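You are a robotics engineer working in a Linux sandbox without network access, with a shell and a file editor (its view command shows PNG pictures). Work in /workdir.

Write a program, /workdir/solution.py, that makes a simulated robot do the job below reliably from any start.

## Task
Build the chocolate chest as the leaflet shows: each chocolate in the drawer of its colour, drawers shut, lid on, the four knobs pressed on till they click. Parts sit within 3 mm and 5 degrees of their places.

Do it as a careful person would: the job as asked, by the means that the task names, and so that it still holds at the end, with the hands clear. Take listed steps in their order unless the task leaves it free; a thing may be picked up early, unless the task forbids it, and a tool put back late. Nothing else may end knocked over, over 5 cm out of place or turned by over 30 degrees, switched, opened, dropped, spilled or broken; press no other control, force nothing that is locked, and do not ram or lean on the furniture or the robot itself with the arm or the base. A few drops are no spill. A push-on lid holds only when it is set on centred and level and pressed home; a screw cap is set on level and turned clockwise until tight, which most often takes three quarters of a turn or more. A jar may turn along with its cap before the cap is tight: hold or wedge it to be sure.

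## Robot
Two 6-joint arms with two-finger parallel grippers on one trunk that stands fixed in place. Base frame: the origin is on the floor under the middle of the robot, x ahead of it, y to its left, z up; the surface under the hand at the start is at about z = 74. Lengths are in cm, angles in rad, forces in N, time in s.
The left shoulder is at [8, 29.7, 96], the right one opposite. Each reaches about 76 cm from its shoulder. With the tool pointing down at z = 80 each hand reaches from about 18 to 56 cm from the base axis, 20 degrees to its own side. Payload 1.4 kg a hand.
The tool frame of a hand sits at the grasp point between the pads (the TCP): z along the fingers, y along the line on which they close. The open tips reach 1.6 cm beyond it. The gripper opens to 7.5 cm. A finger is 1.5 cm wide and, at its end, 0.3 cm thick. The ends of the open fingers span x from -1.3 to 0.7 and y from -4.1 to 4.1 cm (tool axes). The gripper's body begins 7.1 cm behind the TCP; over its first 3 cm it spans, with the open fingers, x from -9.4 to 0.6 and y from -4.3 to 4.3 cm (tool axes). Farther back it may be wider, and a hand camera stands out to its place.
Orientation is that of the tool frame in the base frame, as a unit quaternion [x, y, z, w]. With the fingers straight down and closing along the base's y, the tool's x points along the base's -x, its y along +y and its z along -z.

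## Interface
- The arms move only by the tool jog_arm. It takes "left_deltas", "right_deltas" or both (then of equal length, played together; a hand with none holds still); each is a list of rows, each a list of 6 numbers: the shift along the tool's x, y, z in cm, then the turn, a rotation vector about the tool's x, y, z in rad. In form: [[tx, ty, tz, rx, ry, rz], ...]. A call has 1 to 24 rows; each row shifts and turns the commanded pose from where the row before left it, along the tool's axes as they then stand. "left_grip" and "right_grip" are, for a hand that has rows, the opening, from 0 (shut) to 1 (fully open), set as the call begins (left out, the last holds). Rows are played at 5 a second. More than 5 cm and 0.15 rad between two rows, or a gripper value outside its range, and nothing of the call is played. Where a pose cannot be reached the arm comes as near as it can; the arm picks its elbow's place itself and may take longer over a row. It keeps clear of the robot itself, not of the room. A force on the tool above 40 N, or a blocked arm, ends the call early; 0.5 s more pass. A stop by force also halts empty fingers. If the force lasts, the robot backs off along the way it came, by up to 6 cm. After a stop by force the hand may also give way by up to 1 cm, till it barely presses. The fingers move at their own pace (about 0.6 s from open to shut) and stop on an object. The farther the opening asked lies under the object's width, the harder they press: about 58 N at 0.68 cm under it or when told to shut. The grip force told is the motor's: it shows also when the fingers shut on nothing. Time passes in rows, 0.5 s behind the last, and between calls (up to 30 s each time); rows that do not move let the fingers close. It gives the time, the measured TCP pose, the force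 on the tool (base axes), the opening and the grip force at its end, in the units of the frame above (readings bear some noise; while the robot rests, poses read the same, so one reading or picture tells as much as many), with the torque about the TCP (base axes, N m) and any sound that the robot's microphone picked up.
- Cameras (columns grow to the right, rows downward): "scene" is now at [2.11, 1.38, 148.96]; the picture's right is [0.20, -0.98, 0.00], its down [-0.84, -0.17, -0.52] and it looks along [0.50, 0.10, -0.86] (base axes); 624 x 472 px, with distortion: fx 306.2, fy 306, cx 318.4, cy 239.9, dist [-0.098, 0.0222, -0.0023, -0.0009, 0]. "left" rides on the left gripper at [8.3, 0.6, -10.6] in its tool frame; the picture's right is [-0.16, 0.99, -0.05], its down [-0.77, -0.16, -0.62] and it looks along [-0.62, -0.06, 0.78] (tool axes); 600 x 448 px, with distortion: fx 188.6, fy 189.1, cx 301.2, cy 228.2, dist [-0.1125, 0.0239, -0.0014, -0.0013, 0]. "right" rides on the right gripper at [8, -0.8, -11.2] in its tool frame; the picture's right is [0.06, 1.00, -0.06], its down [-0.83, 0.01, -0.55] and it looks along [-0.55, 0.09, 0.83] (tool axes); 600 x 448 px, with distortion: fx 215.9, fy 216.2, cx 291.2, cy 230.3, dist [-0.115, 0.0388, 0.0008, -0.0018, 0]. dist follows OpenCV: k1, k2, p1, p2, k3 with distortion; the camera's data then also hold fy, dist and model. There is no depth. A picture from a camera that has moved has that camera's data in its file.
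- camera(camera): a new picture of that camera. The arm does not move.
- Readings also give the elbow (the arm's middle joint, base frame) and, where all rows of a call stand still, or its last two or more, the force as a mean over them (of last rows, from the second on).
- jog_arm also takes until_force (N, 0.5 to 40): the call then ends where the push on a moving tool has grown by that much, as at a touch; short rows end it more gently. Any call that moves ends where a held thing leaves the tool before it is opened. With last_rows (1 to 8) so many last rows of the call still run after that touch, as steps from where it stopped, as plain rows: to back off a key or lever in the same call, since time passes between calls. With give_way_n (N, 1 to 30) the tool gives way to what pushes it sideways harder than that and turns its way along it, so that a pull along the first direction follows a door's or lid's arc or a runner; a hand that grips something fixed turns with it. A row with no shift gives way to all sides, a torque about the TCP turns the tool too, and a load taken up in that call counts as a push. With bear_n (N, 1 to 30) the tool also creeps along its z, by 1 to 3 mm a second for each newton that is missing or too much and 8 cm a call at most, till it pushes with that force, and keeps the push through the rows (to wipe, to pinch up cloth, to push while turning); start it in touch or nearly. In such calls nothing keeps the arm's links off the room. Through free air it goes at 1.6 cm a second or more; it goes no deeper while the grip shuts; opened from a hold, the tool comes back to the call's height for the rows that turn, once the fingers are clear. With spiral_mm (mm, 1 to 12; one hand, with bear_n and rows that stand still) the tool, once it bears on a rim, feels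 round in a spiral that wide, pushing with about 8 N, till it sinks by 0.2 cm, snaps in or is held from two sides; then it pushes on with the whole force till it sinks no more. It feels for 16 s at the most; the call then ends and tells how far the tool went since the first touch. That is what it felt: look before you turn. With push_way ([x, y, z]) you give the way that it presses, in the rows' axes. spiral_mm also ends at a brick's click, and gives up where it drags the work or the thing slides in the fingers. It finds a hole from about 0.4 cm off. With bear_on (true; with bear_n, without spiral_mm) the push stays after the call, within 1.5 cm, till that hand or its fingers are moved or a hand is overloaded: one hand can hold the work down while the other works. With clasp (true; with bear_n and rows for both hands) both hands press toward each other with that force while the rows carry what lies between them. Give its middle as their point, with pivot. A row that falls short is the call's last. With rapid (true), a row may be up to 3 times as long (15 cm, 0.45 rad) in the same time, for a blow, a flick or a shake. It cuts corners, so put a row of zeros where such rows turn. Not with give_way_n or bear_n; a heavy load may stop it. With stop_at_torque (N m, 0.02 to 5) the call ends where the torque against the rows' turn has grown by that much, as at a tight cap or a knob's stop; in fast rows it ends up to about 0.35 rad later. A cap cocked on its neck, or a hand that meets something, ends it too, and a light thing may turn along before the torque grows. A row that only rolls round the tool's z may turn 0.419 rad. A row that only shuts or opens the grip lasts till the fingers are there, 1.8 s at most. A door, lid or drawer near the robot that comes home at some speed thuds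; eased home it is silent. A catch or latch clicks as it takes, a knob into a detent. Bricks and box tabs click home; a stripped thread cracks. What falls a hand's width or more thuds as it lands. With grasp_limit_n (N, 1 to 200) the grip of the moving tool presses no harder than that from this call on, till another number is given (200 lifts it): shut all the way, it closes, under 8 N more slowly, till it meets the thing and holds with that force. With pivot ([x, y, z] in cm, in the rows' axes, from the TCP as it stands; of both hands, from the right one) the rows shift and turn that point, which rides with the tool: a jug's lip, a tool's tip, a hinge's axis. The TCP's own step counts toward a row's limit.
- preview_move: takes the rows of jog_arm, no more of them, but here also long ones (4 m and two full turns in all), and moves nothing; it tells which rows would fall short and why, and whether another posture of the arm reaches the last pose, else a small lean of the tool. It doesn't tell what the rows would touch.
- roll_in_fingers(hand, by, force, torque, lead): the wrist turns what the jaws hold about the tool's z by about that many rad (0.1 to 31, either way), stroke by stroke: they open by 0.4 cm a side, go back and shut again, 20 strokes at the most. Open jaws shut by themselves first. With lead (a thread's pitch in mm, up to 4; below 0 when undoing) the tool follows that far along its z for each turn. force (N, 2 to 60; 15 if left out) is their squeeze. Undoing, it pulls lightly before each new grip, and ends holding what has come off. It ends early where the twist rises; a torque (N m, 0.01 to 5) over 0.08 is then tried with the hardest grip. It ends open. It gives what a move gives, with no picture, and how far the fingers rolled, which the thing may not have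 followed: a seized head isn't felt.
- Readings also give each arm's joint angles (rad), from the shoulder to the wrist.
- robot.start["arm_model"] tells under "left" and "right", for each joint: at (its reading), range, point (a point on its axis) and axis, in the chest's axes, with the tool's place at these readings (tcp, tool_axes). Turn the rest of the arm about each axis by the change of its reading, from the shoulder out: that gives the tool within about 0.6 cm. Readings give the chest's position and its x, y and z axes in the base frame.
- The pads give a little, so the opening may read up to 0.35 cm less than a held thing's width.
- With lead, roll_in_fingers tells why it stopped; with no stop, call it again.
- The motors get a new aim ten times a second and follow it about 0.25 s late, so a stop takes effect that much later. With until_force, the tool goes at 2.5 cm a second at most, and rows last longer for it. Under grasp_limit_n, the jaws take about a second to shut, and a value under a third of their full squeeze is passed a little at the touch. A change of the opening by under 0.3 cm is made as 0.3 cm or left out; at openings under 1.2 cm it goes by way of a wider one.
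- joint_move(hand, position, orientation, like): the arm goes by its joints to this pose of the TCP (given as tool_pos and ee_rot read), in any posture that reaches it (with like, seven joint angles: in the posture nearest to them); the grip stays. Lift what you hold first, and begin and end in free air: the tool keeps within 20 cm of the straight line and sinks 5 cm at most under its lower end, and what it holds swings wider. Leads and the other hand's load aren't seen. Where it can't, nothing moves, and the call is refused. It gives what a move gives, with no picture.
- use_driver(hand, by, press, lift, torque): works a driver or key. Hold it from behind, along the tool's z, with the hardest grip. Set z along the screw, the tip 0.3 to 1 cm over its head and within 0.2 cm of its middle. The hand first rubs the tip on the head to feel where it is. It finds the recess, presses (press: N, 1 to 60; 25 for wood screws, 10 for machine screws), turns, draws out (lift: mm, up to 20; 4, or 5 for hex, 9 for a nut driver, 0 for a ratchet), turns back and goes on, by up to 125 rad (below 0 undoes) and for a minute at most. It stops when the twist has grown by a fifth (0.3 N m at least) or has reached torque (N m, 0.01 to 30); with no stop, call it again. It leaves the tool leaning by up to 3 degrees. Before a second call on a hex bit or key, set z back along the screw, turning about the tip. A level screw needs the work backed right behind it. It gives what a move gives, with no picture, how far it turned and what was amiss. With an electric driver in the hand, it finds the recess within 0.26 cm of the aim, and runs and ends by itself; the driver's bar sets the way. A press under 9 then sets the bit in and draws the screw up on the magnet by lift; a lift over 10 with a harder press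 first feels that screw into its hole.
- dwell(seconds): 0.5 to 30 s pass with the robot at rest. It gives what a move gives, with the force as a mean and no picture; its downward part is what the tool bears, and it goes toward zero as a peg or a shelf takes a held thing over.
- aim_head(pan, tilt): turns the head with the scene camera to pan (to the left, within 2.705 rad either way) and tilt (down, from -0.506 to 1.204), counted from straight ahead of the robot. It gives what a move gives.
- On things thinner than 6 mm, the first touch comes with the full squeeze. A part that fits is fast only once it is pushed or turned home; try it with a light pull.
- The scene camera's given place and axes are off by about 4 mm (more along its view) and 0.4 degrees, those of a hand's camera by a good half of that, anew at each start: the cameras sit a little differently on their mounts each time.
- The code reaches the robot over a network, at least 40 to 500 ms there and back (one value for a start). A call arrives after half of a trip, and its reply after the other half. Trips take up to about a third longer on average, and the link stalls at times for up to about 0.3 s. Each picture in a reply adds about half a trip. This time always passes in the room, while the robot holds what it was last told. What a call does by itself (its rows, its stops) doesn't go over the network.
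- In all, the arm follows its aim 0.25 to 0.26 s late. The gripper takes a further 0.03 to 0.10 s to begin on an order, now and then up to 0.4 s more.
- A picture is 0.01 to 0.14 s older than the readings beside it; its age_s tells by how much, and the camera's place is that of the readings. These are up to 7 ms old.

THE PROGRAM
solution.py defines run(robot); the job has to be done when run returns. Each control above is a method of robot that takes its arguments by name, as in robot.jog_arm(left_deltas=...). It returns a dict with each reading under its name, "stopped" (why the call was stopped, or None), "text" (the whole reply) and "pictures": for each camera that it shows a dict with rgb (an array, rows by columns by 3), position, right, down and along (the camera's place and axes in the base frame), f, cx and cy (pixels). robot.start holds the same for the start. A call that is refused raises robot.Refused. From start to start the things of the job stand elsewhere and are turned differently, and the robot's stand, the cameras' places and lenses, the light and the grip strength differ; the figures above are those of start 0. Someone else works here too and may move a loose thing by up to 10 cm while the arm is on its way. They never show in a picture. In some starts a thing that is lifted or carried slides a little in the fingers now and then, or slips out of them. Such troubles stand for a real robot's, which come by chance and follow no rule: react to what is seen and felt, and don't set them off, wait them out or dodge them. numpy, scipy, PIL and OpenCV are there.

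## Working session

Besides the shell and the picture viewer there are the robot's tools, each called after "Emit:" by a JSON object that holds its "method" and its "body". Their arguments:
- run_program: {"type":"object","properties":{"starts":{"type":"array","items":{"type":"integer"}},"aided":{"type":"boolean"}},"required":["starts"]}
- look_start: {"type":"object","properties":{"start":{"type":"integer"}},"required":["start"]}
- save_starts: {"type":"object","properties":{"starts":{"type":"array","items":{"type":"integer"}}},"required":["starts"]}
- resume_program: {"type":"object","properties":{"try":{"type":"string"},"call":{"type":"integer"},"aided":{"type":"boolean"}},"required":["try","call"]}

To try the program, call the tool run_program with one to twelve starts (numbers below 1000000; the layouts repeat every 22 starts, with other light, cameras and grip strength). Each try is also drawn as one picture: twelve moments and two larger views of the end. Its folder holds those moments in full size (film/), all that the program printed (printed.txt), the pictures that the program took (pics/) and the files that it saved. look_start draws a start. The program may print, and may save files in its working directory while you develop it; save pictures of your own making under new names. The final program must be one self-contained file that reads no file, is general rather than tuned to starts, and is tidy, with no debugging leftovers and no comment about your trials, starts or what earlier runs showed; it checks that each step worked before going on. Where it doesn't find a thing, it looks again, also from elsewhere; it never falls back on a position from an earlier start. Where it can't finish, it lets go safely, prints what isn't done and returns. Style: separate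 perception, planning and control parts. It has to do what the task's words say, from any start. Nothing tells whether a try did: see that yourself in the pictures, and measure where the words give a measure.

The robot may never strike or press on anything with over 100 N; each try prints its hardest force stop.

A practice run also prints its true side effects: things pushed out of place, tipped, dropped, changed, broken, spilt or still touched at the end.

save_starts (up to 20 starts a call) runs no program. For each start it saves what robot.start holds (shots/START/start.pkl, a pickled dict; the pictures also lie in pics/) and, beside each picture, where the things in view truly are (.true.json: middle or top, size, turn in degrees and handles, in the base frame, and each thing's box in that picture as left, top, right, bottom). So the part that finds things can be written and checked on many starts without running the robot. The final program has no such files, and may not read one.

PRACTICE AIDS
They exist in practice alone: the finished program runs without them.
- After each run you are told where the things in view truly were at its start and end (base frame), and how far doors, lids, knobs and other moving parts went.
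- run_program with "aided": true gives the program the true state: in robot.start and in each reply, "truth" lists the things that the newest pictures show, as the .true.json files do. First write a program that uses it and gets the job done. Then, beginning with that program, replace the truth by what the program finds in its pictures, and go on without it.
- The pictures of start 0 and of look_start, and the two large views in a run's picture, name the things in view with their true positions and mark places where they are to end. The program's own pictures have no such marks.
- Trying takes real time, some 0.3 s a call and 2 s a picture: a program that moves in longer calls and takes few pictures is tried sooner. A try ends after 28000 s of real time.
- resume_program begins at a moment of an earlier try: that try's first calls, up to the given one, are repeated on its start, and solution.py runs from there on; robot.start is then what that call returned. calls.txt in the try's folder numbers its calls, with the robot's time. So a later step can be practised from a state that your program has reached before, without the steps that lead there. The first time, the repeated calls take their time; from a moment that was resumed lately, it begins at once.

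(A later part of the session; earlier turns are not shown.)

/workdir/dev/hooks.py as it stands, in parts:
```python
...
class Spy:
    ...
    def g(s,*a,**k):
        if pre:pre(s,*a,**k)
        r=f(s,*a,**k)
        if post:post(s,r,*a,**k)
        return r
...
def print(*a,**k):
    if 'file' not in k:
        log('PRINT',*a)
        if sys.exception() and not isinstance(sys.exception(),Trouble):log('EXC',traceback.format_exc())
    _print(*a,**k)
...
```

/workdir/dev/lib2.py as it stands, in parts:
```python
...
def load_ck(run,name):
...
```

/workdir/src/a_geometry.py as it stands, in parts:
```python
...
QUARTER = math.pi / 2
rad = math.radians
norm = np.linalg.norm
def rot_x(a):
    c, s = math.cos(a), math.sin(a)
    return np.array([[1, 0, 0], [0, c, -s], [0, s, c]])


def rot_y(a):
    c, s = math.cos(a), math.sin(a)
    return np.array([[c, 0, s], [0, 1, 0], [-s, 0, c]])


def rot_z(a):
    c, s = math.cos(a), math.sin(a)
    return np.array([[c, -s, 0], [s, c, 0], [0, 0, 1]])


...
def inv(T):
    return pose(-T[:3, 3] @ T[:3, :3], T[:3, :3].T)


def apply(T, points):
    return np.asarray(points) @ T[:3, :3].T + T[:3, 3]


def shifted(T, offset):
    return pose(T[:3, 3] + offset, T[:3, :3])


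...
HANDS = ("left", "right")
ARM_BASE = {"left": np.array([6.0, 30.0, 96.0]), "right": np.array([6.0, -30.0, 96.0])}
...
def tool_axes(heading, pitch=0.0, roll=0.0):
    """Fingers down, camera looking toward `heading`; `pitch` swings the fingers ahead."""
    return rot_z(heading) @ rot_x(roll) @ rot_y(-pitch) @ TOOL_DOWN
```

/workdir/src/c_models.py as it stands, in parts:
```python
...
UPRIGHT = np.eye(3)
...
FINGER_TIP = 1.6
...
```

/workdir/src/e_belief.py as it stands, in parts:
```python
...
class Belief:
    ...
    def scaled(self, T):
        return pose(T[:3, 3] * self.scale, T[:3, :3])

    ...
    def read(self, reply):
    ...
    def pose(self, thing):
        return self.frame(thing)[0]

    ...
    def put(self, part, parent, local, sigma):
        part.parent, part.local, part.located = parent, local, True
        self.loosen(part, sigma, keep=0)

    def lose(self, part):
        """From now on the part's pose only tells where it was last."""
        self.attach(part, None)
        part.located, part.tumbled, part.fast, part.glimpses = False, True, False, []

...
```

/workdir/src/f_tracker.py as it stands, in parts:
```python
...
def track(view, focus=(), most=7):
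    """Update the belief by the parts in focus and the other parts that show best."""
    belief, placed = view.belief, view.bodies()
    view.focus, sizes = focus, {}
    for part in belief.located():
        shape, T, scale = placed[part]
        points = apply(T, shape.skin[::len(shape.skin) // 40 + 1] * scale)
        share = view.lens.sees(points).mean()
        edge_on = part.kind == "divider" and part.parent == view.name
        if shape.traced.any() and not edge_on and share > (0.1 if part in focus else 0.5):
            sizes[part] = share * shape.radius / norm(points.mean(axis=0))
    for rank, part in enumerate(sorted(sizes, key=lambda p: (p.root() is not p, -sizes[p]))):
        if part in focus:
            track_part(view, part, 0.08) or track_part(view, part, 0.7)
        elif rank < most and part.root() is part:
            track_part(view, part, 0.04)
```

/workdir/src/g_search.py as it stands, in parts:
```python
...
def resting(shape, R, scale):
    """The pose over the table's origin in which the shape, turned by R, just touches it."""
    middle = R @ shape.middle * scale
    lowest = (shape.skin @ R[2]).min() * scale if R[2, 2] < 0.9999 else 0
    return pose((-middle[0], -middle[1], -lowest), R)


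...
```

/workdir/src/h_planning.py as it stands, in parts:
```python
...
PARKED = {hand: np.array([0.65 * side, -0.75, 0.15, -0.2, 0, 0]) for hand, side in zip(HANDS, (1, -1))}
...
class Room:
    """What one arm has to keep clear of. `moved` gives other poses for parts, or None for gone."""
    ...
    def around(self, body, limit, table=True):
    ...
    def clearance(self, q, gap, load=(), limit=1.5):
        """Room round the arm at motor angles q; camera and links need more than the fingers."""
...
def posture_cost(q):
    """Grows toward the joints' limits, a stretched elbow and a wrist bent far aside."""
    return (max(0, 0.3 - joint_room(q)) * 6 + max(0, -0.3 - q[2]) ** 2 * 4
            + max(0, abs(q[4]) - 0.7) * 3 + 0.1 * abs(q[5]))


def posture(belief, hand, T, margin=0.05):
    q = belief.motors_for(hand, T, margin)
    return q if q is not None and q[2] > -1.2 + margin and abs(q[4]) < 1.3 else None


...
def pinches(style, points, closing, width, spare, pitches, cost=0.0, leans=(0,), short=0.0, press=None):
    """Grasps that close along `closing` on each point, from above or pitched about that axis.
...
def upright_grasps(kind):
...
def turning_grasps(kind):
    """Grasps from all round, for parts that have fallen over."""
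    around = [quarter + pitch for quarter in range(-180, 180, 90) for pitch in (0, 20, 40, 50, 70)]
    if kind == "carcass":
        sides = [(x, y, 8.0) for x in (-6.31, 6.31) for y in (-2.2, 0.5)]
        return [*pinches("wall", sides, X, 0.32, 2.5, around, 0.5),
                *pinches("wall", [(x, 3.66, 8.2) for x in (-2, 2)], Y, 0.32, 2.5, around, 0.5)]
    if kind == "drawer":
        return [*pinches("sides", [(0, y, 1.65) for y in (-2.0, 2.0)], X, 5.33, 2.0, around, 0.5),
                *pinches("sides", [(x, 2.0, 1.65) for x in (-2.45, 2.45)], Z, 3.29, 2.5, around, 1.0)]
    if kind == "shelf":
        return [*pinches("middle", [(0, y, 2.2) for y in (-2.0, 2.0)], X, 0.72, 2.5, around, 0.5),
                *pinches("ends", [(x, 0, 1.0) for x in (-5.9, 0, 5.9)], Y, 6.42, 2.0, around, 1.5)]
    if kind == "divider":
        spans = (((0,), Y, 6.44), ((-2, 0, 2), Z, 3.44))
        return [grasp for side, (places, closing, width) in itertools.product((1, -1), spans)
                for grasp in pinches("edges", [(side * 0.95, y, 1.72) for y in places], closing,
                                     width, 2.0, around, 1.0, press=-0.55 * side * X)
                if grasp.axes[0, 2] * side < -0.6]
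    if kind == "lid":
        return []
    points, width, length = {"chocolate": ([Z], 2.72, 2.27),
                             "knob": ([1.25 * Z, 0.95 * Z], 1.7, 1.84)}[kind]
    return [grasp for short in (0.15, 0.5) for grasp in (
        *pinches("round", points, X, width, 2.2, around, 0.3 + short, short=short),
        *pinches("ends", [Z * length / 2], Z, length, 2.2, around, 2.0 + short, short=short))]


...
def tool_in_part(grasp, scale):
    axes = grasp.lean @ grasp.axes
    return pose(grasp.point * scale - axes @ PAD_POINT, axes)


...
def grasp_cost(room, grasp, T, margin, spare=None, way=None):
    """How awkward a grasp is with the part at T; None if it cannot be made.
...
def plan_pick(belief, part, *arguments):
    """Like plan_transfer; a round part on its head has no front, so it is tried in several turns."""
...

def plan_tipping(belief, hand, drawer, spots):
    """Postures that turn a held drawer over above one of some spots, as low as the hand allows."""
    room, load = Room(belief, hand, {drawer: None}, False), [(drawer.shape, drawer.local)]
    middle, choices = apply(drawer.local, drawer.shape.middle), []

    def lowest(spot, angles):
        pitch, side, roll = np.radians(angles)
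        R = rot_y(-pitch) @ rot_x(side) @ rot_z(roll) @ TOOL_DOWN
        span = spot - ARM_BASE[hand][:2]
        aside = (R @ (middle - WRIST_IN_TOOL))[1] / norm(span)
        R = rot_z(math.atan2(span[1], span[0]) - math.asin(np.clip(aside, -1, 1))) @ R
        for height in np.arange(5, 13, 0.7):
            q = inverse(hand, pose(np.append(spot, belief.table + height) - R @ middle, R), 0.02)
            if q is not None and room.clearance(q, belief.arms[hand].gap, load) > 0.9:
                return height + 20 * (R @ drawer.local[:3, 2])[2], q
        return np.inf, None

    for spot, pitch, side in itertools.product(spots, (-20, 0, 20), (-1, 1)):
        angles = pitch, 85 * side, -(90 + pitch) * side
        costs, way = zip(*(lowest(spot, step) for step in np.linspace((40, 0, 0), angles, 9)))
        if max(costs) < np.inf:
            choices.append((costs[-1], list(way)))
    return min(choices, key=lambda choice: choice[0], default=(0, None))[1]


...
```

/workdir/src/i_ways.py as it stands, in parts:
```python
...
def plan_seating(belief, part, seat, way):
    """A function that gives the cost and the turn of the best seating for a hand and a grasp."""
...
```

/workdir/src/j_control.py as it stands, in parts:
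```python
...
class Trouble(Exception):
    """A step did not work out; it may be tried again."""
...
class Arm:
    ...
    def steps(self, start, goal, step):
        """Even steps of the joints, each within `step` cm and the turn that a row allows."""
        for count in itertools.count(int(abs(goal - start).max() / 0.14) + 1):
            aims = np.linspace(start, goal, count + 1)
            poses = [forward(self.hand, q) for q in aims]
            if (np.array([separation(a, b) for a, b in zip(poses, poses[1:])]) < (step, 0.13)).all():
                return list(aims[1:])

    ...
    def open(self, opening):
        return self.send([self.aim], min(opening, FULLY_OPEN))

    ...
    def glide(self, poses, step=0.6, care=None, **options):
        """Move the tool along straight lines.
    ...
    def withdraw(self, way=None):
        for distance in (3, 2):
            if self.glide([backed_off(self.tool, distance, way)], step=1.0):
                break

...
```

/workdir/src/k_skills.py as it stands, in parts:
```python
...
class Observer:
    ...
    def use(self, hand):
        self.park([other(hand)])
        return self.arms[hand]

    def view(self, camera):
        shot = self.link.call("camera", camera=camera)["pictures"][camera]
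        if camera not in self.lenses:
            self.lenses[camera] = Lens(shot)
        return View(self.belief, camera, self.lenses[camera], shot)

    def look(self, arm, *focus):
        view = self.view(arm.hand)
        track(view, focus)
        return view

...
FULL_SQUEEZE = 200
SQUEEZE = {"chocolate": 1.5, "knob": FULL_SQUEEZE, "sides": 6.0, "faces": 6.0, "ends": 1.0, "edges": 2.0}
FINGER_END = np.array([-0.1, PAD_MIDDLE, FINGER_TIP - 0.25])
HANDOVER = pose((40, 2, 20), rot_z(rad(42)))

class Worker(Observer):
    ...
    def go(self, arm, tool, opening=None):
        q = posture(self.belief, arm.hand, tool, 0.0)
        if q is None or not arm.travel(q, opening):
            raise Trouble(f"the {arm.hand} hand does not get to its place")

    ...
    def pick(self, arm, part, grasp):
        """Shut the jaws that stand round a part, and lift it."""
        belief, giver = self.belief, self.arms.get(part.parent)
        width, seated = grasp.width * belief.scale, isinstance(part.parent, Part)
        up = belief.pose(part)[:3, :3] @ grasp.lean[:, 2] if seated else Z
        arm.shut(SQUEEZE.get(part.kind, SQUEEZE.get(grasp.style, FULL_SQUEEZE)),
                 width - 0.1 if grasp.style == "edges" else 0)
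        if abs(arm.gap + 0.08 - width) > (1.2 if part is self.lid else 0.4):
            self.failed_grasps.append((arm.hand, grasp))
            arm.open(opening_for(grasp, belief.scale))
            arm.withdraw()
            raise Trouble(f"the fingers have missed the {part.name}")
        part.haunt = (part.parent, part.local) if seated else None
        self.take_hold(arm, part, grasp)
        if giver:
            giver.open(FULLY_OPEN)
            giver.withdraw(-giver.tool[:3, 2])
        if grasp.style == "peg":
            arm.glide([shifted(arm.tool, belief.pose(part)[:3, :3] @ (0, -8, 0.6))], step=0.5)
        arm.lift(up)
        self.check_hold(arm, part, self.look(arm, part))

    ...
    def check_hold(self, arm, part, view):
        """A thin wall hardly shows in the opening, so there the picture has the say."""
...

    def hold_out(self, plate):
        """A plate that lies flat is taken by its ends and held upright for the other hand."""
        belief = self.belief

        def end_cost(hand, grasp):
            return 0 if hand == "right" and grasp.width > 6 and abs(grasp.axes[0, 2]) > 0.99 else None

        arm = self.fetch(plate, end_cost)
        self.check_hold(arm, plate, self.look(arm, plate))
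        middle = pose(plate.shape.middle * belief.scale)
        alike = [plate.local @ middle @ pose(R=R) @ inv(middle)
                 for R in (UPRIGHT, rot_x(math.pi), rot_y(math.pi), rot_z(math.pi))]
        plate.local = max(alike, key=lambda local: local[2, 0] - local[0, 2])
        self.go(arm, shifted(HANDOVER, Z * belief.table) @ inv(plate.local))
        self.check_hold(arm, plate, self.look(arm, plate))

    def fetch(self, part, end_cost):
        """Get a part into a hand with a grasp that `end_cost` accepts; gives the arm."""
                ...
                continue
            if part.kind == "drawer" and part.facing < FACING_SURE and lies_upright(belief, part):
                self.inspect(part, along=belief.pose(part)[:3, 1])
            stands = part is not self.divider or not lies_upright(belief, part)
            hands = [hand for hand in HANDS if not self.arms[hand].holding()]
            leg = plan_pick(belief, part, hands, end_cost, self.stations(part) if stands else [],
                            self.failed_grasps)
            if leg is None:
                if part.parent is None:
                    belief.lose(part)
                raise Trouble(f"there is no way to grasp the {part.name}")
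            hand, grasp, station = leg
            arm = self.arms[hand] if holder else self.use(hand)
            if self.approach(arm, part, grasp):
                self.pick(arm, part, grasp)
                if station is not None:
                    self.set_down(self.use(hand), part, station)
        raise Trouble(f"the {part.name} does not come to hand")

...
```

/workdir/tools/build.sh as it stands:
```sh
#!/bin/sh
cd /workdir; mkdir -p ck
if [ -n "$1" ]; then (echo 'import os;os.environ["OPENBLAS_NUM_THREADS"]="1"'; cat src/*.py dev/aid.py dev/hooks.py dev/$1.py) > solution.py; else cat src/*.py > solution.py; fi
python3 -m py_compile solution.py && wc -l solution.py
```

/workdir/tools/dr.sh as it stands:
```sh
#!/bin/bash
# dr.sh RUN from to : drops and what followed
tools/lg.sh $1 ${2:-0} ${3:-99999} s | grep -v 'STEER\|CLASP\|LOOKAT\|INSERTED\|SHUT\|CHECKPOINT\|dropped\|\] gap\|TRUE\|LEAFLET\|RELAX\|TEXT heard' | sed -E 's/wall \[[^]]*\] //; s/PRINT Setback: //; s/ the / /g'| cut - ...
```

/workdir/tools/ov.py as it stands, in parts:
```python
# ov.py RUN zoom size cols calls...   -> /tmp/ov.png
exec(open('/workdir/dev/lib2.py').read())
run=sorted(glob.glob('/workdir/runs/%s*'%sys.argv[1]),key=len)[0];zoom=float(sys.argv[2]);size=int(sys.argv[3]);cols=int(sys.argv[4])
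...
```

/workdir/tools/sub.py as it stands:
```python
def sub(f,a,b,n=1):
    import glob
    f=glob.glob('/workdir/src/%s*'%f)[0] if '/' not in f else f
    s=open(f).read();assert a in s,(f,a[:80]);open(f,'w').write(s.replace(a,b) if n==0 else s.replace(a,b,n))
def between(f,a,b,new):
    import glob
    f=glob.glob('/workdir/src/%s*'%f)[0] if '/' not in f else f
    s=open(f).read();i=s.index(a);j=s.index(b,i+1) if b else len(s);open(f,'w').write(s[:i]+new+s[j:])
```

View /tmp/a.png

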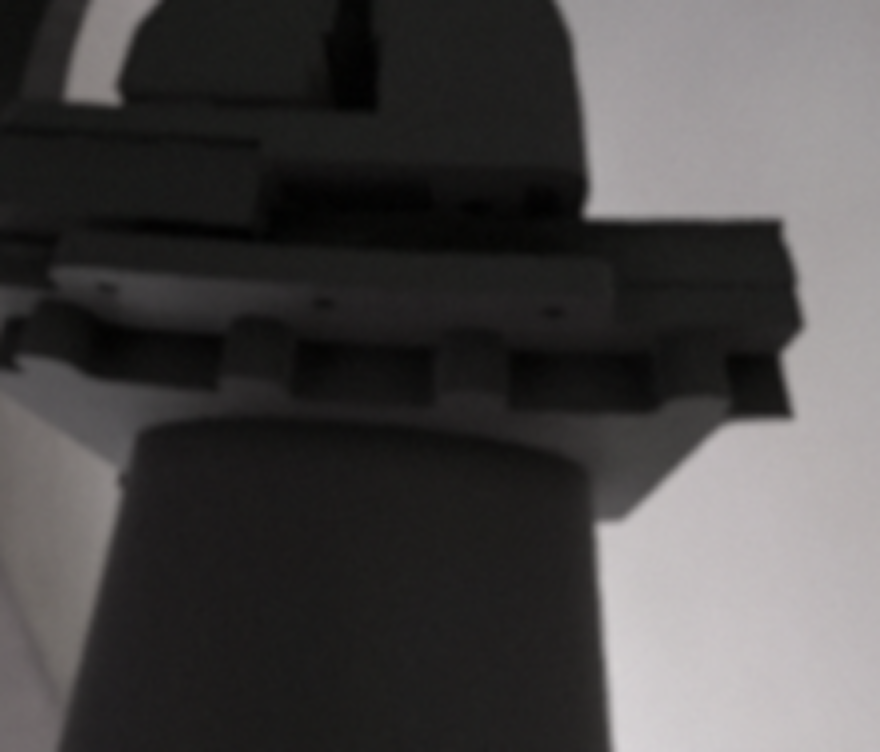

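```bash
cd /workdir && python3 - <<'E'
exec(open('tools/sub.py').read())
between('h_','''        spans = (((0,), Y, 6.44)''','''    if kind == "lid":
        return []''','''        return [grasp for side in (1, -1)
                for grasp in pinches("edges", [(side * 0.95, y, 1.72) for y in (-2, 0, 2)], Z, 3.44,
                                     1.6, around, 1.0, press=-0.55 * side * X)
                if grasp.axes[0, 2] * side < -0.6]
''')
sub('f_','''edge_on = part.kind == "divider" and part.parent == view.name''','''edge_on = part.kind == "divider" and part.parent == view.name and abs(part.local[1, 0]) > 0.7''')
sub('k_','''"edges": 2.0}''','''"edges": 6.0}''')
sub('k_','''width - 0.1 if grasp.style == "edges"''','''width - 0.2 if grasp.style == "edges"''')
sub('k_','''pose((40, 2, 20), rot_z(rad(42)))''','''pose((34, 10, 17), rot_z(rad(54)))''')
sub('k_','''            return 0 if hand == "right" and grasp.width > 6 and abs(grasp.axes[0, 2]) > 0.99 else None
''','''            square, sticks_out = abs(grasp.axes[0, 2]) > 0.99, grasp.point[1] * grasp.axes[1, 0] < -1
            return 0 if hand == "right" and square and sticks_out else None
''')
sub('k_','''is taken by its ends and''','''is taken by its edges and''')
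sub('k_','''local[2, 0] - local[0, 2])''','''local[2, 0] + local[0, 1])''')
sub('k_','''        arm = self.fetch(plate, end_cost)
        self.check_hold(arm, plate, self.look(arm, plate))
''','''        arm = self.fetch(plate, end_cost)
''')
sub('h_','''def plan_tipping(''','''def plan_stroke(belief, part, length=6):
    """How shut fingertips can draw a part into the open: the hand, and its first and last pose.

    They bear on the face of a plate, and push any other part from behind.
    """
    T, scale, choices = belief.pose(part), belief.scale, []
    skin, middle = apply(T, part.shape.skin * scale), apply(T, part.shape.middle * scale)
    rooms = {hand: Room(belief, hand, {part: None}, False) for hand in HANDS}
    for hand, way in itertools.product(HANDS, [rot_z(k * math.pi / 8) @ X for k in range(16)]):
        shifts = np.linspace(0 * way, length * way, 4)
        gaps = [rooms[hand].around((part.shape, shifted(T, s), scale), 4, table=False) for s in shifts]
        touch = middle + 0.55 * Z
        if part.kind != "divider":
            touch = middle - way * (((middle - skin) @ way).max() + 1.2)
        for turn, pitch in itertools.product((-90, -45, 0, 45, 90), (0, 20, 40)):
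            R = tool_axes(math.atan2(*(middle - ARM_BASE[hand])[1::-1]) + rad(turn), rad(pitch))
            tools = [pose(touch + shift - R[:, 2] * FINGER_TIP, R) for shift in shifts]
            postures = [posture(belief, hand, tool) for tool in tools]
            if min(gaps) > min(gaps[0], 0.2) - 0.2 and all(q is not None for q in postures):
                cost = 0.3 * norm(tools[-1][:2, 3] - (38, 10)) - gaps[-1] + posture_cost(postures[0])
                choices.append((cost, hand, tools, postures))
    for _, hand, tools, postures in sorted(choices, key=lambda choice: choice[0]):
        if (all(rooms[hand].clearance(q, 0) > 0.1 for q in postures)
                and Room(belief, hand, None, False).clearance(postures[0], 0) > -0.1):
            return hand, tools[0], tools[-1]
    return None


def plan_tipping(''')
sub('k_','''                if part.parent is None:
                    belief.lose(part)
                raise Trouble(f"there is no way''','''                if part.parent is None:
                    self.draw_out(part)
                raise Trouble(f"there is no way''')
sub('k_','''    def hold_out(self, plate):''','''    def draw_out(self, part):
        """A part that cannot be grasped is looked at anew; if that has been done, it is shifted."""
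        stroke = part.tumbled and plan_stroke(self.belief, part)
        if stroke:
            hand, first, last = stroke
            arm, press = self.use(hand), -0.8 * Z * (part is self.divider)
            self.go(arm, shifted(first, Z), 0)
            self.look(arm, part)
            arm.glide([shifted(first, press), shifted(last, press)])
            arm.withdraw(Z)
        self.belief.lose(part)

    def hold_out(self, plate):''')
E
cat > /tmp/h.py <<'E'
exec(open('/workdir/dev/lib2.py').read())
job=load_ck('044_start24','0');B=job.belief;p=job.divider;st=job.steps[0]
G=[g for g in turning_grasps('divider') if abs(g.axes[0,2])>.99 and g.point[1]*g.axes[1,0]<-1];print(len(G))
for H in (HANDOVER,pose((36,12,17),rot_z(rad(54))),pose((36,12,14),rot_z(rad(54))),pose((34,10,14),rot_z(rad(54)))):
    B.put(p,'right',inv(tool_in_part(G[0],B.scale)),np.zeros(6));middle=pose(p.shape.middle*B.scale)
    alike=[p.local@middle@pose(R=R)@inv(middle) for R in (UPRIGHT,rot_x(math.pi),rot_y(math.pi),rot_z(math.pi))]
    p.local=max(alike,key=lambda l:l[2,0]+l[0,1]);q=posture(B,'right',shifted(H,Z*B.table)@inv(p.local));print(q)
    if q is None:continue
    B.arms['right'].q=q;B.arms['right'].gap=3.3;B.arms['left'].q=PARKED['left'];print(Room(B,'right',{p:None}).clearance(q,3.3,limit=5))
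    s=plan_seating(B,p,B.pose(job.carcass)@B.scaled(st.seat),st.way)
    leg=plan_pick(B,p,['left'],lambda h,g:s(h,g)[0],[]);print(leg and (leg[1].point,leg[1].pitch,grasp_cost(Room(B,'left'),leg[1],B.pose(p),.05)))
B.arms['right'].q=PARKED['right']
B.put(p,None,pose((62,20,0),rot_z(.1))@resting(p.shape,rot_y(QUARTER),B.scale),np.zeros(6));t=time.time();r=plan_stroke(B,p);print(r and (r[0],r[1][:3,3],r[2][:3,3],r[1][:3,2]),time.time()-t)
k=job.knobs[0];B.put(k,None,shifted(B.pose(job.carcass)@pose((8,5,0))@resting(k.shape,rot_x(QUARTER),B.scale),-Z*B.table),np.zeros(6));t=time.time();r=plan_stroke(B,k);print(B.pose(k)[:3,3],r and (r[0],r[1][:3,3],r[2][:3,3],r[1][:3,2]),time.time()-t)
E
python3 /tmp/h.py; sed -i 's/^TRIES=4/TRIES=6/' dev/x12.py; tools/build.sh x12
```

```text
4
None
None
None
None
('left', array([61.16, 19.41, 75.38]), array([55.61, 21.71, 75.38]), array([ 0.53,  0.37, -0.77])) 0.09624195098876953
[ 40.49 -11.98  74.27] ('right', array([ 42.15, -11.41,  75.87]), array([ 36.15, -11.41,  75.87]), array([ 0.,  0., -1.])) 0.13225793838500977
3214 solution.py
```

```bash
cd /workdir && grep -n "^JOINT_LOW\|^JOINT_HIGH\|^WRIST_IN_TOOL" src/a_geometry.py; python3 - <<'E'
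exec(open('/workdir/dev/lib2.py').read())
job=load_ck('044_start24','0');B=job.belief;p=job.divider;st=job.steps[0]
G=[g for g in turning_grasps('divider') if abs(g.axes[0,2])>.99 and g.point[1]*g.axes[1,0]<-1]
s=plan_seating(B,p,B.pose(job.carcass)@B.scaled(st.seat),st.way);out=[]
print([(g.point[1]*g.axes[0,1],g.pitch,round(c,1)) for g in upright_grasps('divider') if g.cost==0 and g.axes[0,1]>0 and (c:=s('left',g)[0]) is not None])
for x,y,z,yaw,tilt in itertools.product((36,42,48),(6,12,18),(17,22),(35,45,55,65),(0,20)):
    H=pose((x,y,z),rot_z(rad(yaw))@rot_y(rad(tilt)))
    B.put(p,'right',inv(tool_in_part(G[0],B.scale)),np.zeros(6));middle=pose(p.shape.middle*B.scale)
    alike=[p.local@middle@pose(R=R)@inv(middle) for R in (UPRIGHT,rot_x(math.pi),rot_y(math.pi),rot_z(math.pi))]
    p.local=max(alike,key=lambda l:l[2,0]+l[0,1]);q=posture(B,'right',shifted(H,Z*B.table)@inv(p.local))
    if q is None:continue
    B.arms['right'].q=q;B.arms['right'].gap=3.3;B.arms['left'].q=PARKED['left'];c=Room(B,'right',{p:None}).clearance(q,3.3,limit=4)
    leg=plan_pick(B,p,['left'],lambda h,g:s(h,g)[0],[])
    if leg:g=grasp_cost(Room(B,'left'),leg[1],B.pose(p),.05);out.append((round(g+posture_cost(q)-c*.3,2),x,y,z,yaw,tilt,round(c,1),leg[1].point[1],leg[1].pitch,q))
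for o in sorted(out,key=lambda o:o[0])[:10]:print(*o)
E
```

```text
130:WRIST_IN_TOOL = np.array([-4.4, 0.0, -16.63])
132:JOINT_LOW = np.array([-2.5, -1.536, -1.536, -3.106, -1.536, -2.059])
133:JOINT_HIGH = np.array([2.5, 2.059, 1.483, -0.035, 1.536, 2.059])
[(np.float64(-1.2), 42, np.float64(0.7)), (np.float64(0.0), 20, np.float64(1.5)), (np.float64(0.0), 30, np.float64(0.0)), (np.float64(0.0), 42, np.float64(0.0)), (np.float64(1.2), 20, np.float64(0.0)), (np.float64(1.2), 30, np.float64(0.0)), (np.float64(1.2), 42, np.float64(0.0)), (np.float64(2.3), 20, np.float64(0.0)), (np.float64(2.3), 30, np.float64(0.0)), (np.float64(2.3), 42, np.float64(0.0))]
-1.05 42 6 22 65 0 4.0 1.2 42 [ 0.47  0.58  0.65 -2.8   0.65 -1.45]
-1.05 42 12 22 65 0 4.0 2.3 42 [ 0.6   0.66  0.5  -2.72  0.52 -1.45]
-1.04 36 18 22 65 0 4.0 1.2 42 [ 0.81  0.64  0.52 -2.73  0.31 -1.45]
-1.04 48 6 22 55 0 4.0 1.2 42 [ 0.46  0.65  0.52 -2.73  0.49 -1.45]
-1.04 48 12 17 65 0 4.0 1.2 42 [ 0.53  0.93  0.22 -2.72  0.59 -1.45]
-1.04 48 12 22 65 0 4.0 1.2 42 [ 0.53  0.79  0.23 -2.59  0.59 -1.45]
-1.03 42 12 22 55 0 4.0 1.2 42 [ 0.67  0.6   0.6  -2.77  0.28 -1.45]
-1.03 42 18 17 65 0 4.0 1.2 42 [ 0.71  0.89  0.29 -2.75  0.41 -1.45]
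-1.03 42 18 22 65 0 4.0 1.2 42 [ 0.71  0.75  0.3  -2.62  0.41 -1.45]
-1.03 48 12 17 55 0 4.0 1.2 42 [ 0.58  0.87  0.35 -2.79  0.37 -1.45]
```

```bash
cd /workdir && sed -i 's/pose((34, 10, 17), rot_z(rad(54)))/pose((37, 16, 21), rot_z(rad(65)))/' src/k_skills.py && python3 /tmp/h.py | head -4 && tools/build.sh x12
```

```text
4
[ 0.76  0.66  0.56 -2.78  0.36 -1.45]
5.0
(array([0. , 1.2, 2.7]), 42, np.float64(0.010784286746698702))
3214 solution.py
```

Emit:
{"method": "run_program", "body": {"starts": [23,26,27,28,29,30], "aided": true}}

```text
start 23: the program ran to its end; ended at 418 s after 214 calls; force stops 0; side effects: none; picture: runs/045_start23/film.png
truly, at the start (base frame, cm): chest carcass middle [51.9, 7.7, 78.0], turned -99.0 degrees; gold divider middle [56.3, 41.4, 75.8], turned 0.0 degrees; white shelf insert middle [46.3, 45.7, 75.3], turned -102.0 degrees; gold bow lid middle [41.7, -34.3, 75.0], turned -91.0 degrees; red paper drawer middle [56.3, 30.4, 75.1], turned -107.0 degrees; green paper drawer middle [40.0, 16.8, 75.1], turned 77.0 degrees; green foil chocolate middle [52.2, -10.9, 74.5], turned -101.0 degrees; blue paper drawer middle [63.1, 20.0, 75.1], turned 89.0 degrees; blue foil chocolate middle [65.4, -0.5, 74.5], turned -19.0 degrees; purple paper drawer middle [45.6, 28.5, 75.1], turned -121.0 degrees; purple foil chocolate middle [30.1, -11.8, 74.5], turned 102.0 degrees; gold drawer knob middle [36.7, -6.8, 74.3], turned 35.0 degrees; gold drawer knob middle [50.5, -4.8, 74.3], turned -171.0 degrees; gold drawer knob middle [60.7, -1.8, 74.3], turned 68.0 degrees; gold drawer knob middle [43.6, -6.6, 74.3], turned 152.0 degrees
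truly, at the end (base frame, cm): chest carcass middle [43.7, 2.7, 78.0], turned -126.0 degrees; gold divider middle [43.9, 2.5, 76.0], turned -127.0 degrees; white shelf insert middle [46.3, 45.7, 75.3], turned -102.0 degrees; gold bow lid middle [41.7, -34.3, 75.0], turned -91.0 degrees; red paper drawer middle [56.3, 30.4, 75.1], turned -107.0 degrees; red foil chocolate middle [60.0, 4.2, 74.5], turned -168.0 degrees; green paper drawer middle [32.6, 33.5, 75.1], turned 30.0 degrees; green foil chocolate middle [52.2, -10.9, 74.5], turned -101.0 degrees; blue paper drawer middle [63.1, 20.0, 75.1], turned 89.0 degrees; blue foil chocolate middle [65.4, -0.5, 74.5], turned -19.0 degrees; purple paper drawer middle [45.6, 28.5, 75.1], turned -121.0 degrees; purple foil chocolate middle [30.1, -11.8, 74.5], turned 102.0 degrees; gold drawer knob middle [36.7, -6.8, 74.3], turned 35.0 degrees; gold drawer knob middle [50.5, -4.8, 74.3], turned -171.0 degrees; gold drawer knob middle [60.7, -1.8, 74.3], turned 68.0 degrees; gold drawer knob middle [28.5, 18.0, 74.3], turned 179.0 degrees
cpu 146 calls 214

start 26: the program ran to its end; ended at 1196 s after 322 calls; force stops 0; side effects: none; picture: runs/045_start26/film.png
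truly, at the start (base frame, cm): chest carcass middle [52.6, 11.1, 79.3], turned -16.0 degrees; gold divider middle [64.8, 43.4, 77.1], turned -14.0 degrees; white shelf insert middle [32.1, 10.7, 76.6], turned -120.0 degrees; gold bow lid middle [52.7, 46.5, 76.3], turned 7.0 degrees; red paper drawer middle [52.1, 34.4, 76.3], turned -104.0 degrees; red foil chocolate middle [61.2, -14.9, 75.8], turned -151.0 degrees; purple paper drawer middle [65.9, 19.2, 76.3], turned -78.0 degrees; purple foil chocolate middle [56.0, -6.8, 75.8], turned -24.0 degrees; green paper drawer middle [66.7, 33.2, 76.3], turned -101.0 degrees; green foil chocolate middle [43.8, -13.5, 75.8], turned -85.0 degrees; blue paper drawer middle [51.3, 24.6, 76.3], turned -83.0 degrees; blue foil chocolate middle [50.5, -0.6, 75.8], turned -17.0 degrees; gold drawer knob middle [45.1, -24.2, 75.6], turned -68.0 degrees; gold drawer knob middle [33.7, -4.4, 75.6], turned -57.0 degrees; gold drawer knob middle [46.0, -3.6, 75.6], turned 4.0 degrees; gold drawer knob middle [42.6, 33.2, 75.6], turned 140.0 degrees
truly, at the end (base frame, cm): chest carcass middle [42.3, 3.6, 79.3], turned -125.0 degrees; gold divider middle [57.7, 23.0, 76.4], turned -60.0 degrees; white shelf insert middle [31.7, -16.0, 76.6], turned 180.0 degrees; gold bow lid middle [52.7, 46.5, 76.3], turned 7.0 degrees; red paper drawer middle [52.1, 34.4, 76.3], turned -104.0 degrees; red foil chocolate middle [61.2, -14.9, 75.8], turned -151.0 degrees; purple paper drawer middle [65.9, 19.2, 76.3], turned -78.0 degrees; purple foil chocolate middle [56.0, -6.8, 75.8], turned -24.0 degrees; green paper drawer middle [66.7, 33.2, 76.3], turned -101.0 degrees; green foil chocolate middle [43.8, -13.5, 75.8], turned -85.0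 degrees; blue paper drawer middle [51.3, 24.6, 76.3], turned -83.0 degrees; blue foil chocolate middle [50.5, -0.6, 75.8], turned -17.0 degrees; gold drawer knob middle [45.1, -24.2, 75.6], turned -68.0 degrees; gold drawer knob middle [29.7, -6.1, 75.6], turned -59.0 degrees; gold drawer knob middle [29.9, 22.1, 75.6], turned 32.0 degrees; gold drawer knob middle [42.6, 33.2, 75.6], turned 140.0 degrees
cpu 837 calls 322

start 27: the program ran to its end; ended at 1315 s after 291 calls; force stops 0; side effects: chest divider on the floor; picture: runs/045_start27/film.png
truly, at the start (base frame, cm): chest carcass middle [36.3, 15.3, 78.7], turned -139.0 degrees; gold divider middle [58.5, 48.0, 76.8], turned -5.0 degrees; white shelf insert middle [36.1, 38.1, 76.3], turned 89.0 degrees; gold bow lid middle [33.4, -16.5, 76.1], turned 21.0 degrees; green paper drawer middle [54.3, 24.8, 76.1], turned -102.0 degrees; green foil chocolate middle [55.8, -24.5, 75.6], turned -173.0 degrees; blue paper drawer middle [57.9, 32.9, 76.1], turned 94.0 degrees; blue foil chocolate middle [51.3, 3.4, 75.6], turned 130.0 degrees; purple paper drawer middle [44.8, 28.4, 76.1], turned -95.0 degrees; purple foil chocolate middle [58.6, 17.7, 75.6], turned -78.0 degrees; red paper drawer middle [46.5, 37.0, 76.1], turned 112.0 degrees; red foil chocolate middle [54.8, -14.6, 75.6], turned -143.0 degrees; gold drawer knob middle [55.7, 3.5, 75.5], turned 41.0 degrees; gold drawer knob middle [44.6, -5.3, 75.5], turned 93.0 degrees; gold drawer knob middle [38.2, -8.1, 75.5], turned -60.0 degrees; gold drawer knob middle [25.3, 0.6, 75.5], turned 146.0 degrees
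truly, at the end (base frame, cm): chest carcass middle [44.4, 7.4, 78.7], turned -120.0 degrees; white shelf insert middle [36.1, 38.1, 76.3], turned 89.0 degrees; gold bow lid middle [33.4, -16.5, 76.1], turned 21.0 degrees; green paper drawer middle [54.7, 23.4, 76.1], turned -95.0 degrees; green foil chocolate middle [55.8, -24.5, 75.6], turned -173.0 degrees; blue paper drawer middle [57.6, 34.7, 76.1], turned 81.0 degrees; blue foil chocolate middle [51.3, 3.4, 75.6], turned 130.0 degrees; purple paper drawer middle [44.8, 28.4, 76.1], turned -95.0 degrees; purple foil chocolate middle [58.6, 17.7, 75.6], turned -78.0 degrees; red paper drawer middle [46.5, 37.0, 76.1], turned 112.0 degrees; red foil chocolate middle [54.8, -14.6, 75.6], turned -143.0 degrees; gold drawer knob middle [55.7, 3.5, 75.5], turned 41.0 degrees; gold drawer knob middle [44.6, -5.3, 75.5], turned 93.0 degrees; gold drawer knob middle [38.2, -8.1, 75.5], turned -60.0 degrees; gold drawer knob middle [25.3, 0.6, 75.5], turned 146.0 degrees
cpu 987 calls 291

start 28: the program ran to its end; ended at 408 s after 190 calls; force stops 0; side effects: none; picture: runs/045_start28/film.png
truly, at the start (base frame, cm): chest carcass middle [53.9, -4.5, 79.4], turned -174.0 degrees; gold divider middle [58.7, 32.5, 77.1], turned -7.0 degrees; white shelf insert middle [29.0, 39.0, 76.7], turned -124.0 degrees; gold bow lid middle [49.2, -38.9, 76.4], turned 112.0 degrees; red paper drawer middle [40.5, 14.5, 76.4], turned -109.0 degrees; red foil chocolate middle [30.4, -28.1, 75.9], turned -35.0 degrees; purple paper drawer middle [55.1, 11.0, 76.4], turned -116.0 degrees; purple foil chocolate middle [35.2, -3.4, 75.9], turned -59.0 degrees; green paper drawer middle [70.8,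 16.5, 76.4], turned -116.0 degrees; green foil chocolate middle [28.6, -15.6, 75.9], turned -41.0 degrees; blue paper drawer middle [42.9, 24.1, 76.4], turned -58.0 degrees; blue foil chocolate middle [38.8, -7.9, 75.9], turned 104.0 degrees; gold drawer knob middle [53.0, -19.0, 75.7], turned -54.0 degrees; gold drawer knob middle [45.4, -20.4, 75.7], turned 120.0 degrees; gold drawer knob middle [47.9, 10.2, 75.7], turned 159.0 degrees; gold drawer knob middle [42.0, 0.9, 75.7], turned -68.0 degrees
truly, at the end (base frame, cm): chest carcass middle [53.9, -4.5, 79.4], turned -174.0 degrees; gold divider middle [58.7, 32.5, 77.1], turned -7.0 degrees; white shelf insert middle [29.0, 39.0, 76.7], turned -124.0 degrees; gold bow lid middle [49.2, -38.9, 76.4], turned 112.0 degrees; red paper drawer middle [40.5, 14.5, 76.4], turned -109.0 degrees; red foil chocolate middle [30.4, -28.1, 75.9], turned -35.0 degrees; purple paper drawer middle [55.1, 11.0, 76.4], turned -116.0 degrees; purple foil chocolate middle [41.3, 37.5, 75.9], turned -58.0 degrees; green paper drawer middle [70.8, 16.5, 76.4], turned -116.0 degrees; green foil chocolate middle [28.6, -15.6, 75.9], turned -41.0 degrees; blue paper drawer middle [42.9, 24.1, 76.4], turned -58.0 degrees; blue foil chocolate middle [29.7, 19.5, 75.9], turned 136.0 degrees; gold drawer knob middle [53.0, -19.0, 75.7], turned -54.0 degrees; gold drawer knob middle [45.4, -20.4, 75.7], turned 120.0 degrees; gold drawer knob middle [47.9, 10.2, 75.7], turned 159.0 degrees; gold drawer knob middle [27.6, 11.4, 75.7], turned -36.0 degrees
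cpu 66 calls 190

start 29: the program ran to its end; ended at 332 s after 206 calls; force stops 0; side effects: none; picture: runs/045_start29/film.png
truly, at the start (base frame, cm): chest carcass middle [52.0, 2.1, 77.9], turned -84.0 degrees; gold divider middle [55.8, 44.7, 75.8], turned 6.0 degrees; white shelf insert middle [39.9, 48.0, 75.3], turned -94.0 degrees; gold bow lid middle [52.5, -20.0, 75.0], turned 136.0 degrees; green paper drawer middle [46.7, 20.3, 75.1], turned -91.0 degrees; green foil chocolate middle [64.5, -17.7, 74.5], turned 70.0 degrees; purple paper drawer middle [50.3, 31.9, 75.1], turned -61.0 degrees; purple foil chocolate middle [67.0, 25.5, 74.5], turned -118.0 degrees; red paper drawer middle [37.2, 26.2, 75.1], turned -71.0 degrees; red foil chocolate middle [55.3, 27.6, 74.5], turned -19.0 degrees; blue paper drawer middle [57.6, 19.6, 75.1], turned -61.0 degrees; blue foil chocolate middle [72.0, -5.8, 74.5], turned -136.0 degrees; gold drawer knob middle [42.7, 0.0, 74.3], turned -146.0 degrees; gold drawer knob middle [63.2, 6.2, 74.3], turned 38.0 degrees; gold drawer knob middle [60.4, 10.6, 74.3], turned -90.0 degrees; gold drawer knob middle [45.9, 11.7, 74.3], turned -17.0 degrees
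truly, at the end (base frame, cm): chest carcass middle [41.4, -2.3, 77.9], turned -132.0 degrees; gold divider middle [41.6, -2.4, 76.0], turned -132.0 degrees; white shelf insert middle [39.9, 48.0, 75.3], turned -94.0 degrees; gold bow lid middle [52.5, -20.0, 75.0], turned 136.0 degrees; green paper drawer middle [46.7, 20.3, 75.1], turned -91.0 degrees; green foil chocolate middle [64.5, -17.7, 74.5], turned 70.0 degrees; purple paper drawer middle [50.3, 31.9, 75.1], turned -61.0 degrees; purple foil chocolate middle [67.0, 25.5, 74.5], turned -118.0 degrees; red paper drawer middle [37.2, 26.2, 75.1], turned -71.0 degrees; red foil chocolate middle [55.3, 27.6, 74.5], turned -19.0 degrees; blue paper drawer middle [57.6, 19.6, 75.1], turned -61.0 degrees; blue foil chocolate middle [72.0, -5.8, 74.5], turned -136.0 degrees; gold drawer knob middle [29.9, 15.9, 74.3], turned -113.0 degrees; gold drawer knob middle [63.2, 6.2, 74.3], turned 38.0 degrees; gold drawer knob middle [60.4, 10.6, 74.3], turned -90.0 degrees; gold drawer knob middle [45.9, 11.7, 74.3], turned -17.0 degrees
cpu 15 calls 206

start 30: the program ran to its end; ended at 639 s after 277 calls; force stops 0; side effects: none; picture: runs/045_start30/film.png
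truly, at the start (base frame, cm): chest carcass middle [51.1, -15.2, 78.8], turned -117.0 degrees; gold divider middle [55.1, 36.9, 76.8], turned -2.0 degrees; white shelf insert middle [27.1, 27.9, 76.4], turned -121.0 degrees; gold bow lid middle [40.0, -32.9, 76.1], turned -95.0 degrees; green paper drawer middle [46.3, 18.7, 76.1], turned 97.0 degrees; green foil chocolate middle [33.3, 4.8, 75.7], turned 107.0 degrees; red paper drawer middle [56.0, 25.2, 76.1], turned 71.0 degrees; red foil chocolate middle [60.2, 17.0, 75.7], turned 125.0 degrees; blue paper drawer middle [45.1, 28.3, 76.1], turned -95.0 degrees; blue foil chocolate middle [41.3, -0.2, 75.7], turned 28.0 degrees; purple paper drawer middle [47.6, 9.9, 76.1], turned -96.0 degrees; purple foil chocolate middle [56.2, -1.1, 75.7], turned 138.0 degrees; gold drawer knob middle [48.6, 1.1, 75.5], turned -130.0 degrees; gold drawer knob middle [37.6, -2.8, 75.5], turned -11.0 degrees; gold drawer knob middle [59.6, 10.2, 75.5], turned 17.0 degrees; gold drawer knob middle [51.2, -38.0, 75.5], turned -136.0 degrees
truly, at the end (base frame, cm): chest carcass middle [39.0, -4.4, 78.8], turned -135.0 degrees; gold divider middle [39.2, -4.6, 77.0], turned -135.0 degrees; white shelf insert middle [27.1, 27.9, 76.4], turned -121.0 degrees; gold bow lid middle [40.0, -32.9, 76.1], turned -95.0 degrees; green paper drawer middle [46.3, 18.7, 76.1], turned 97.0 degrees; green foil chocolate middle [35.0, 18.2, 75.7], turned 106.0 degrees; red paper drawer middle [56.0, 25.2, 76.1], turned 71.0 degrees; red foil chocolate middle [60.2, 17.0, 75.7], turned 125.0 degrees; blue paper drawer middle [45.1, 28.3, 76.1], turned -95.0 degrees; blue foil chocolate middle [27.0, 14.1, 75.7], turned 60.0 degrees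; purple paper drawer middle [47.6, 9.9, 76.1], turned -96.0 degrees; purple foil chocolate middle [56.2, -1.1, 75.7], turned 138.0 degrees; gold drawer knob middle [29.1, -15.8, 75.5], turned -129.0 degrees; gold drawer knob middle [29.0, -23.8, 75.5], turned -10.0 degrees; gold drawer knob middle [59.6, 10.2, 75.5], turned 17.0 degrees; gold drawer knob middle [51.2, -38.0, 75.5], turned -136.0 degrees
cpu 283 calls 277
```

```bash
cd /workdir; for s in 23 26 27 29 30; do python3 tools/dr.py 045_start$s | cut -c1-1300; done; python3 tools/dr.py 045_start28 40 200
```

```text
 | 140:DROP divider [39 6.4 10] -125 up [0 -0.1 1] | 152:F 1.8 [38.9 7.8 3.3] 55 up [0 0.9 0.4] T(2 -127 16) | 155:F 1.41 [38.2 7.3 3.8] 53 up [-0.1 0.9 0.4] T(2 -127 16) | 155:there is no way to grasp divider. | 163:F 1.82 [41.4 5.8 4.4] -126 up [-0.1 1 -0.3] T(1.8 -127 16) | 166:F 1.61 [39.1 6.3 0.8] 53 up [0 -0.3 1] T(0.4 -127 16) | 166:PICK divider L faces [0 0 2.7] 30 0 " " | 212:PRINT DONE

 | 102:STOP stopped in row 6 (left hand): held thing left tool; commanded pose is  | 103:carcass has slipped out. | 110:F 1.8 [52.5 11.4 0] -15 T(0.2 -16 0) " | 115:PICK knob R 0 0 | 126:SETDOWN knob [30 -6] 0 [0 0 1] | 135:PICK carcass L 15 0 | 138:F 1.86 [52.5 11.4 0] -15 T(0.2 -16 0) " | 147:SETDOWN carcass [42 4] -126 [0 0 1] | 160:PICK divider L faces [0 2.3 2.7] 42 4 | 
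 | 177:DROP divider [56.6 20.3 12.7] 113 up [-0.1 0.1 1] | 189:F 1.6 [67.3 38.2 6.6] -171 up [-0.6 -0.8 -0.1] T(17.4 -60 11) | 192:F False T(17.4 -60 11) " " " " | 210:F 1.21 [57.7 23.2 0] 119 T(0.2 -60 11) " | 213:PICK divider L faces [0 -1.2 2.7] 42 0 | 216:F False T(1.4 -60 11) | 216:divider is not where it was. | 223:F 1.58 [67.4 38.2 6.6] -170 up [-0.6 -0.8 -0.1] T(17.6 -60 11) | 226:F False T(17.6 -60 11) " " " | 243:F 1.44 [69.7 34.8 6.3] 8 up [0.5 -0.9 0.1] T(18.4 -60 11) | 246:F False T(18.4 -60 11) " | 252:F 1.04 [57.6 23.2 0] 119 T(0.3 -60 11) " | 255:PICK divider L faces [0 -1.2 2.7] 42 0 | 258:F False T(1.1 -60 11) | 258:divider is not where it was. | 265:F 1.52 [67.8 34.6 6.3] -171 up [-0.6 0.8 0.1] T(17.1 -60 11) | 268:F False T(17.1 -60 11) " " " | 283:F 0.78 [58.4 25 3.4] -54 up [0.3 0.9 -0.2] T(1.7 -60 11) | 286:F 1.1 [57.6 23.2 0] 118 T(0.3 -60 11) | 286:PICK divider L faces [0 -1.2 2.7] 42 0 | 289:F False T(0.3 -60 11) | 289:divider is not where it was. | 296:F 1.55 [67.4 38.2 6.6] -170 up [-0.6 -0.8 -0.1] T(17.5 -60 11) | 299:F False T(17.5 -60 11) " " " | 316:F 1.27 [77.9 43.3 0.1] -61 up [-1 0 0] T(28.2 -60 11) " | 319:there is no way to grasp divider. | 319:PRINT too many setbacks in one step

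 | 87:DROP divider [55.9 26.6 13.2] -55 up [0 -0.2 1] | 99:F 1.38 [55 30.1 4.2] -83 up [0.5 0.1 -0.9] T(1.4 -86 32) | 102:F 1.44 [55.6 30.1 2.8] -86 up [0.5 0 -0.8] T(0.4 -86 32) | 107:there is no way to grasp divider. | 115:F False T(87.3 104 90) " " " " " " " | 148:F 1.46 [62.4 -27.5 0] 3 T(111 104 90) " | 151:there is no way to grasp divider. | 159:F False T() " " " " " " | 192:F 1.45 [62.4 -27.5 0] 3 T() " | 195:there is no way to grasp divider. | 203:F False T() " " " " | 228:F 1.44 [69.2 53.1 0] 149 T() | 231:F False T() " | 239:F 1.45 [62.5 -27.6 0] 7 T() | 242:F False T() " | 245:divider is not to be seen. | 253:F False T() " " " " " " | 286:F 1.2 [62.5 -27.6 0] 2 T() " | 289:there is no way to grasp divider. | 289:PRINT too many setbacks in one step

 | 110:DROP divider [41.2 4.6 11.8] -117 up [0 -0.1 1] | 122:F False T(39 73 105) | 125:F 1.89 [44 9.5 0.1] -106 up [-1 0 0] T(0.3 73 105) " | 131:PICK divider R edges [-0.95 -2 1.72] 90 0 " " | 150:PICK divider L faces [0 1.2 2.7] 20 0 | 203:PRINT DONE

 | 159:DROP divider [39.3 2.5 12.9] -119 up [0 -0.1 1] | 172:F False T(37.4 -111 13) | 175:F 1.64 [39.9 3.9 0.3] -109 up [-0.2 0.2 1] T(1.1 -111 13) | 178:F 1.72 [39.9 3.9 0.7] -110 up [-0.1 0.2 1] T(1.1 -111 13) | 178:PICK divider L faces [0 0 2.7] 42 0 " | 183:F False T(4.8 -111 13) | 183:divider is not where it was. | 192:F 1.67 [39.9 3.9 1] -110 up [-0.1 0.1 1] T(1.1 -111 13) " | 195:PICK divider L faces [0 0 2.7] 42 0 | 198:F 1.45 [39.9 3.9 0.7] -110 up [-0.1 0.2 1] T(1.1 -111 13) | 200:F False T(4.3 -111 13) | 200:divider is not where it was. | 208:F 1.51 [40 3.9 1.7] -110 up [-0.1 0.2 1] T(1.6 -111 13) | 211:F 1.63 [40 3.9 0.7] -110 up [-0.1 0.1 1] T(1.2 -111 13) | 211:PICK divider L faces [0 0 2.7] 42 0 " | 218:F 1.19 [41.5 2.8 0] 63 T(3.2 -111 13) | 218:PICK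 divider L faces [0 2.3 2.7] 30 0 | 221:F 1.72 [39.9 3.9 0.6] 69 up [0.2 -0.2 1] T(1.1 -111 13) | 221:PICK divider L faces [0 0 2.7] 42 0 " " | 274:PRINT DONE
40:1.02 74.83 | 41:PICK bC R 42 0 | 51:SETDOWN bC [30 20] 30 [0 0 1] | 65:PICK pC L 10 0 | 77:SETDOWN pC [42 38] 0 [0 0 1] | 89:PICK knob R 45 0 | 99:SETDOWN knob [28 12] 30 [0 0 1] | 107:PICK carcass R 42 0 | 112:F False T(0.7 -174 0) | 112:carcass is not where it was. | 121:F 1.65 [54.3 -3.9 0] -173 T(0.7 -174 0) " | 124:PICK carcass R 42 0 | 127:F False T(0.7 -174 0) | 127:carcass is not where it was. | 136:F 1.66 [54.3 -3.9 0] -173 T(0.7 -174 0) " | 139:PICK carcass R 42 0 | 142:F False T(0.7 -174 0) | 142:carcass is not where it was. | 151:F 1.69 [54.3 -4 0] -173 T(0.7 -174 0) " | 154:PICK carcass R 42 0 | 157:F False T(0.7 -174 0) | 157:carcass is not where it was. | 166:F 1.67 [54.3 -3.9 0] -173 T(0.7 -174 0) " | 169:PICK carcass R 42 0 | 172:F False T(0.7 -174 0) | 172:carcass is not where it was. | 181:F 1.67 [54.3 -4 0] -173 T(0.7 -174 0) " | 184:PICK carcass R 42 0 | 187:F False T(0.7 -174 0) | 187:carcass is not where it was. | 187:PRINT too many setbacks in one step
```

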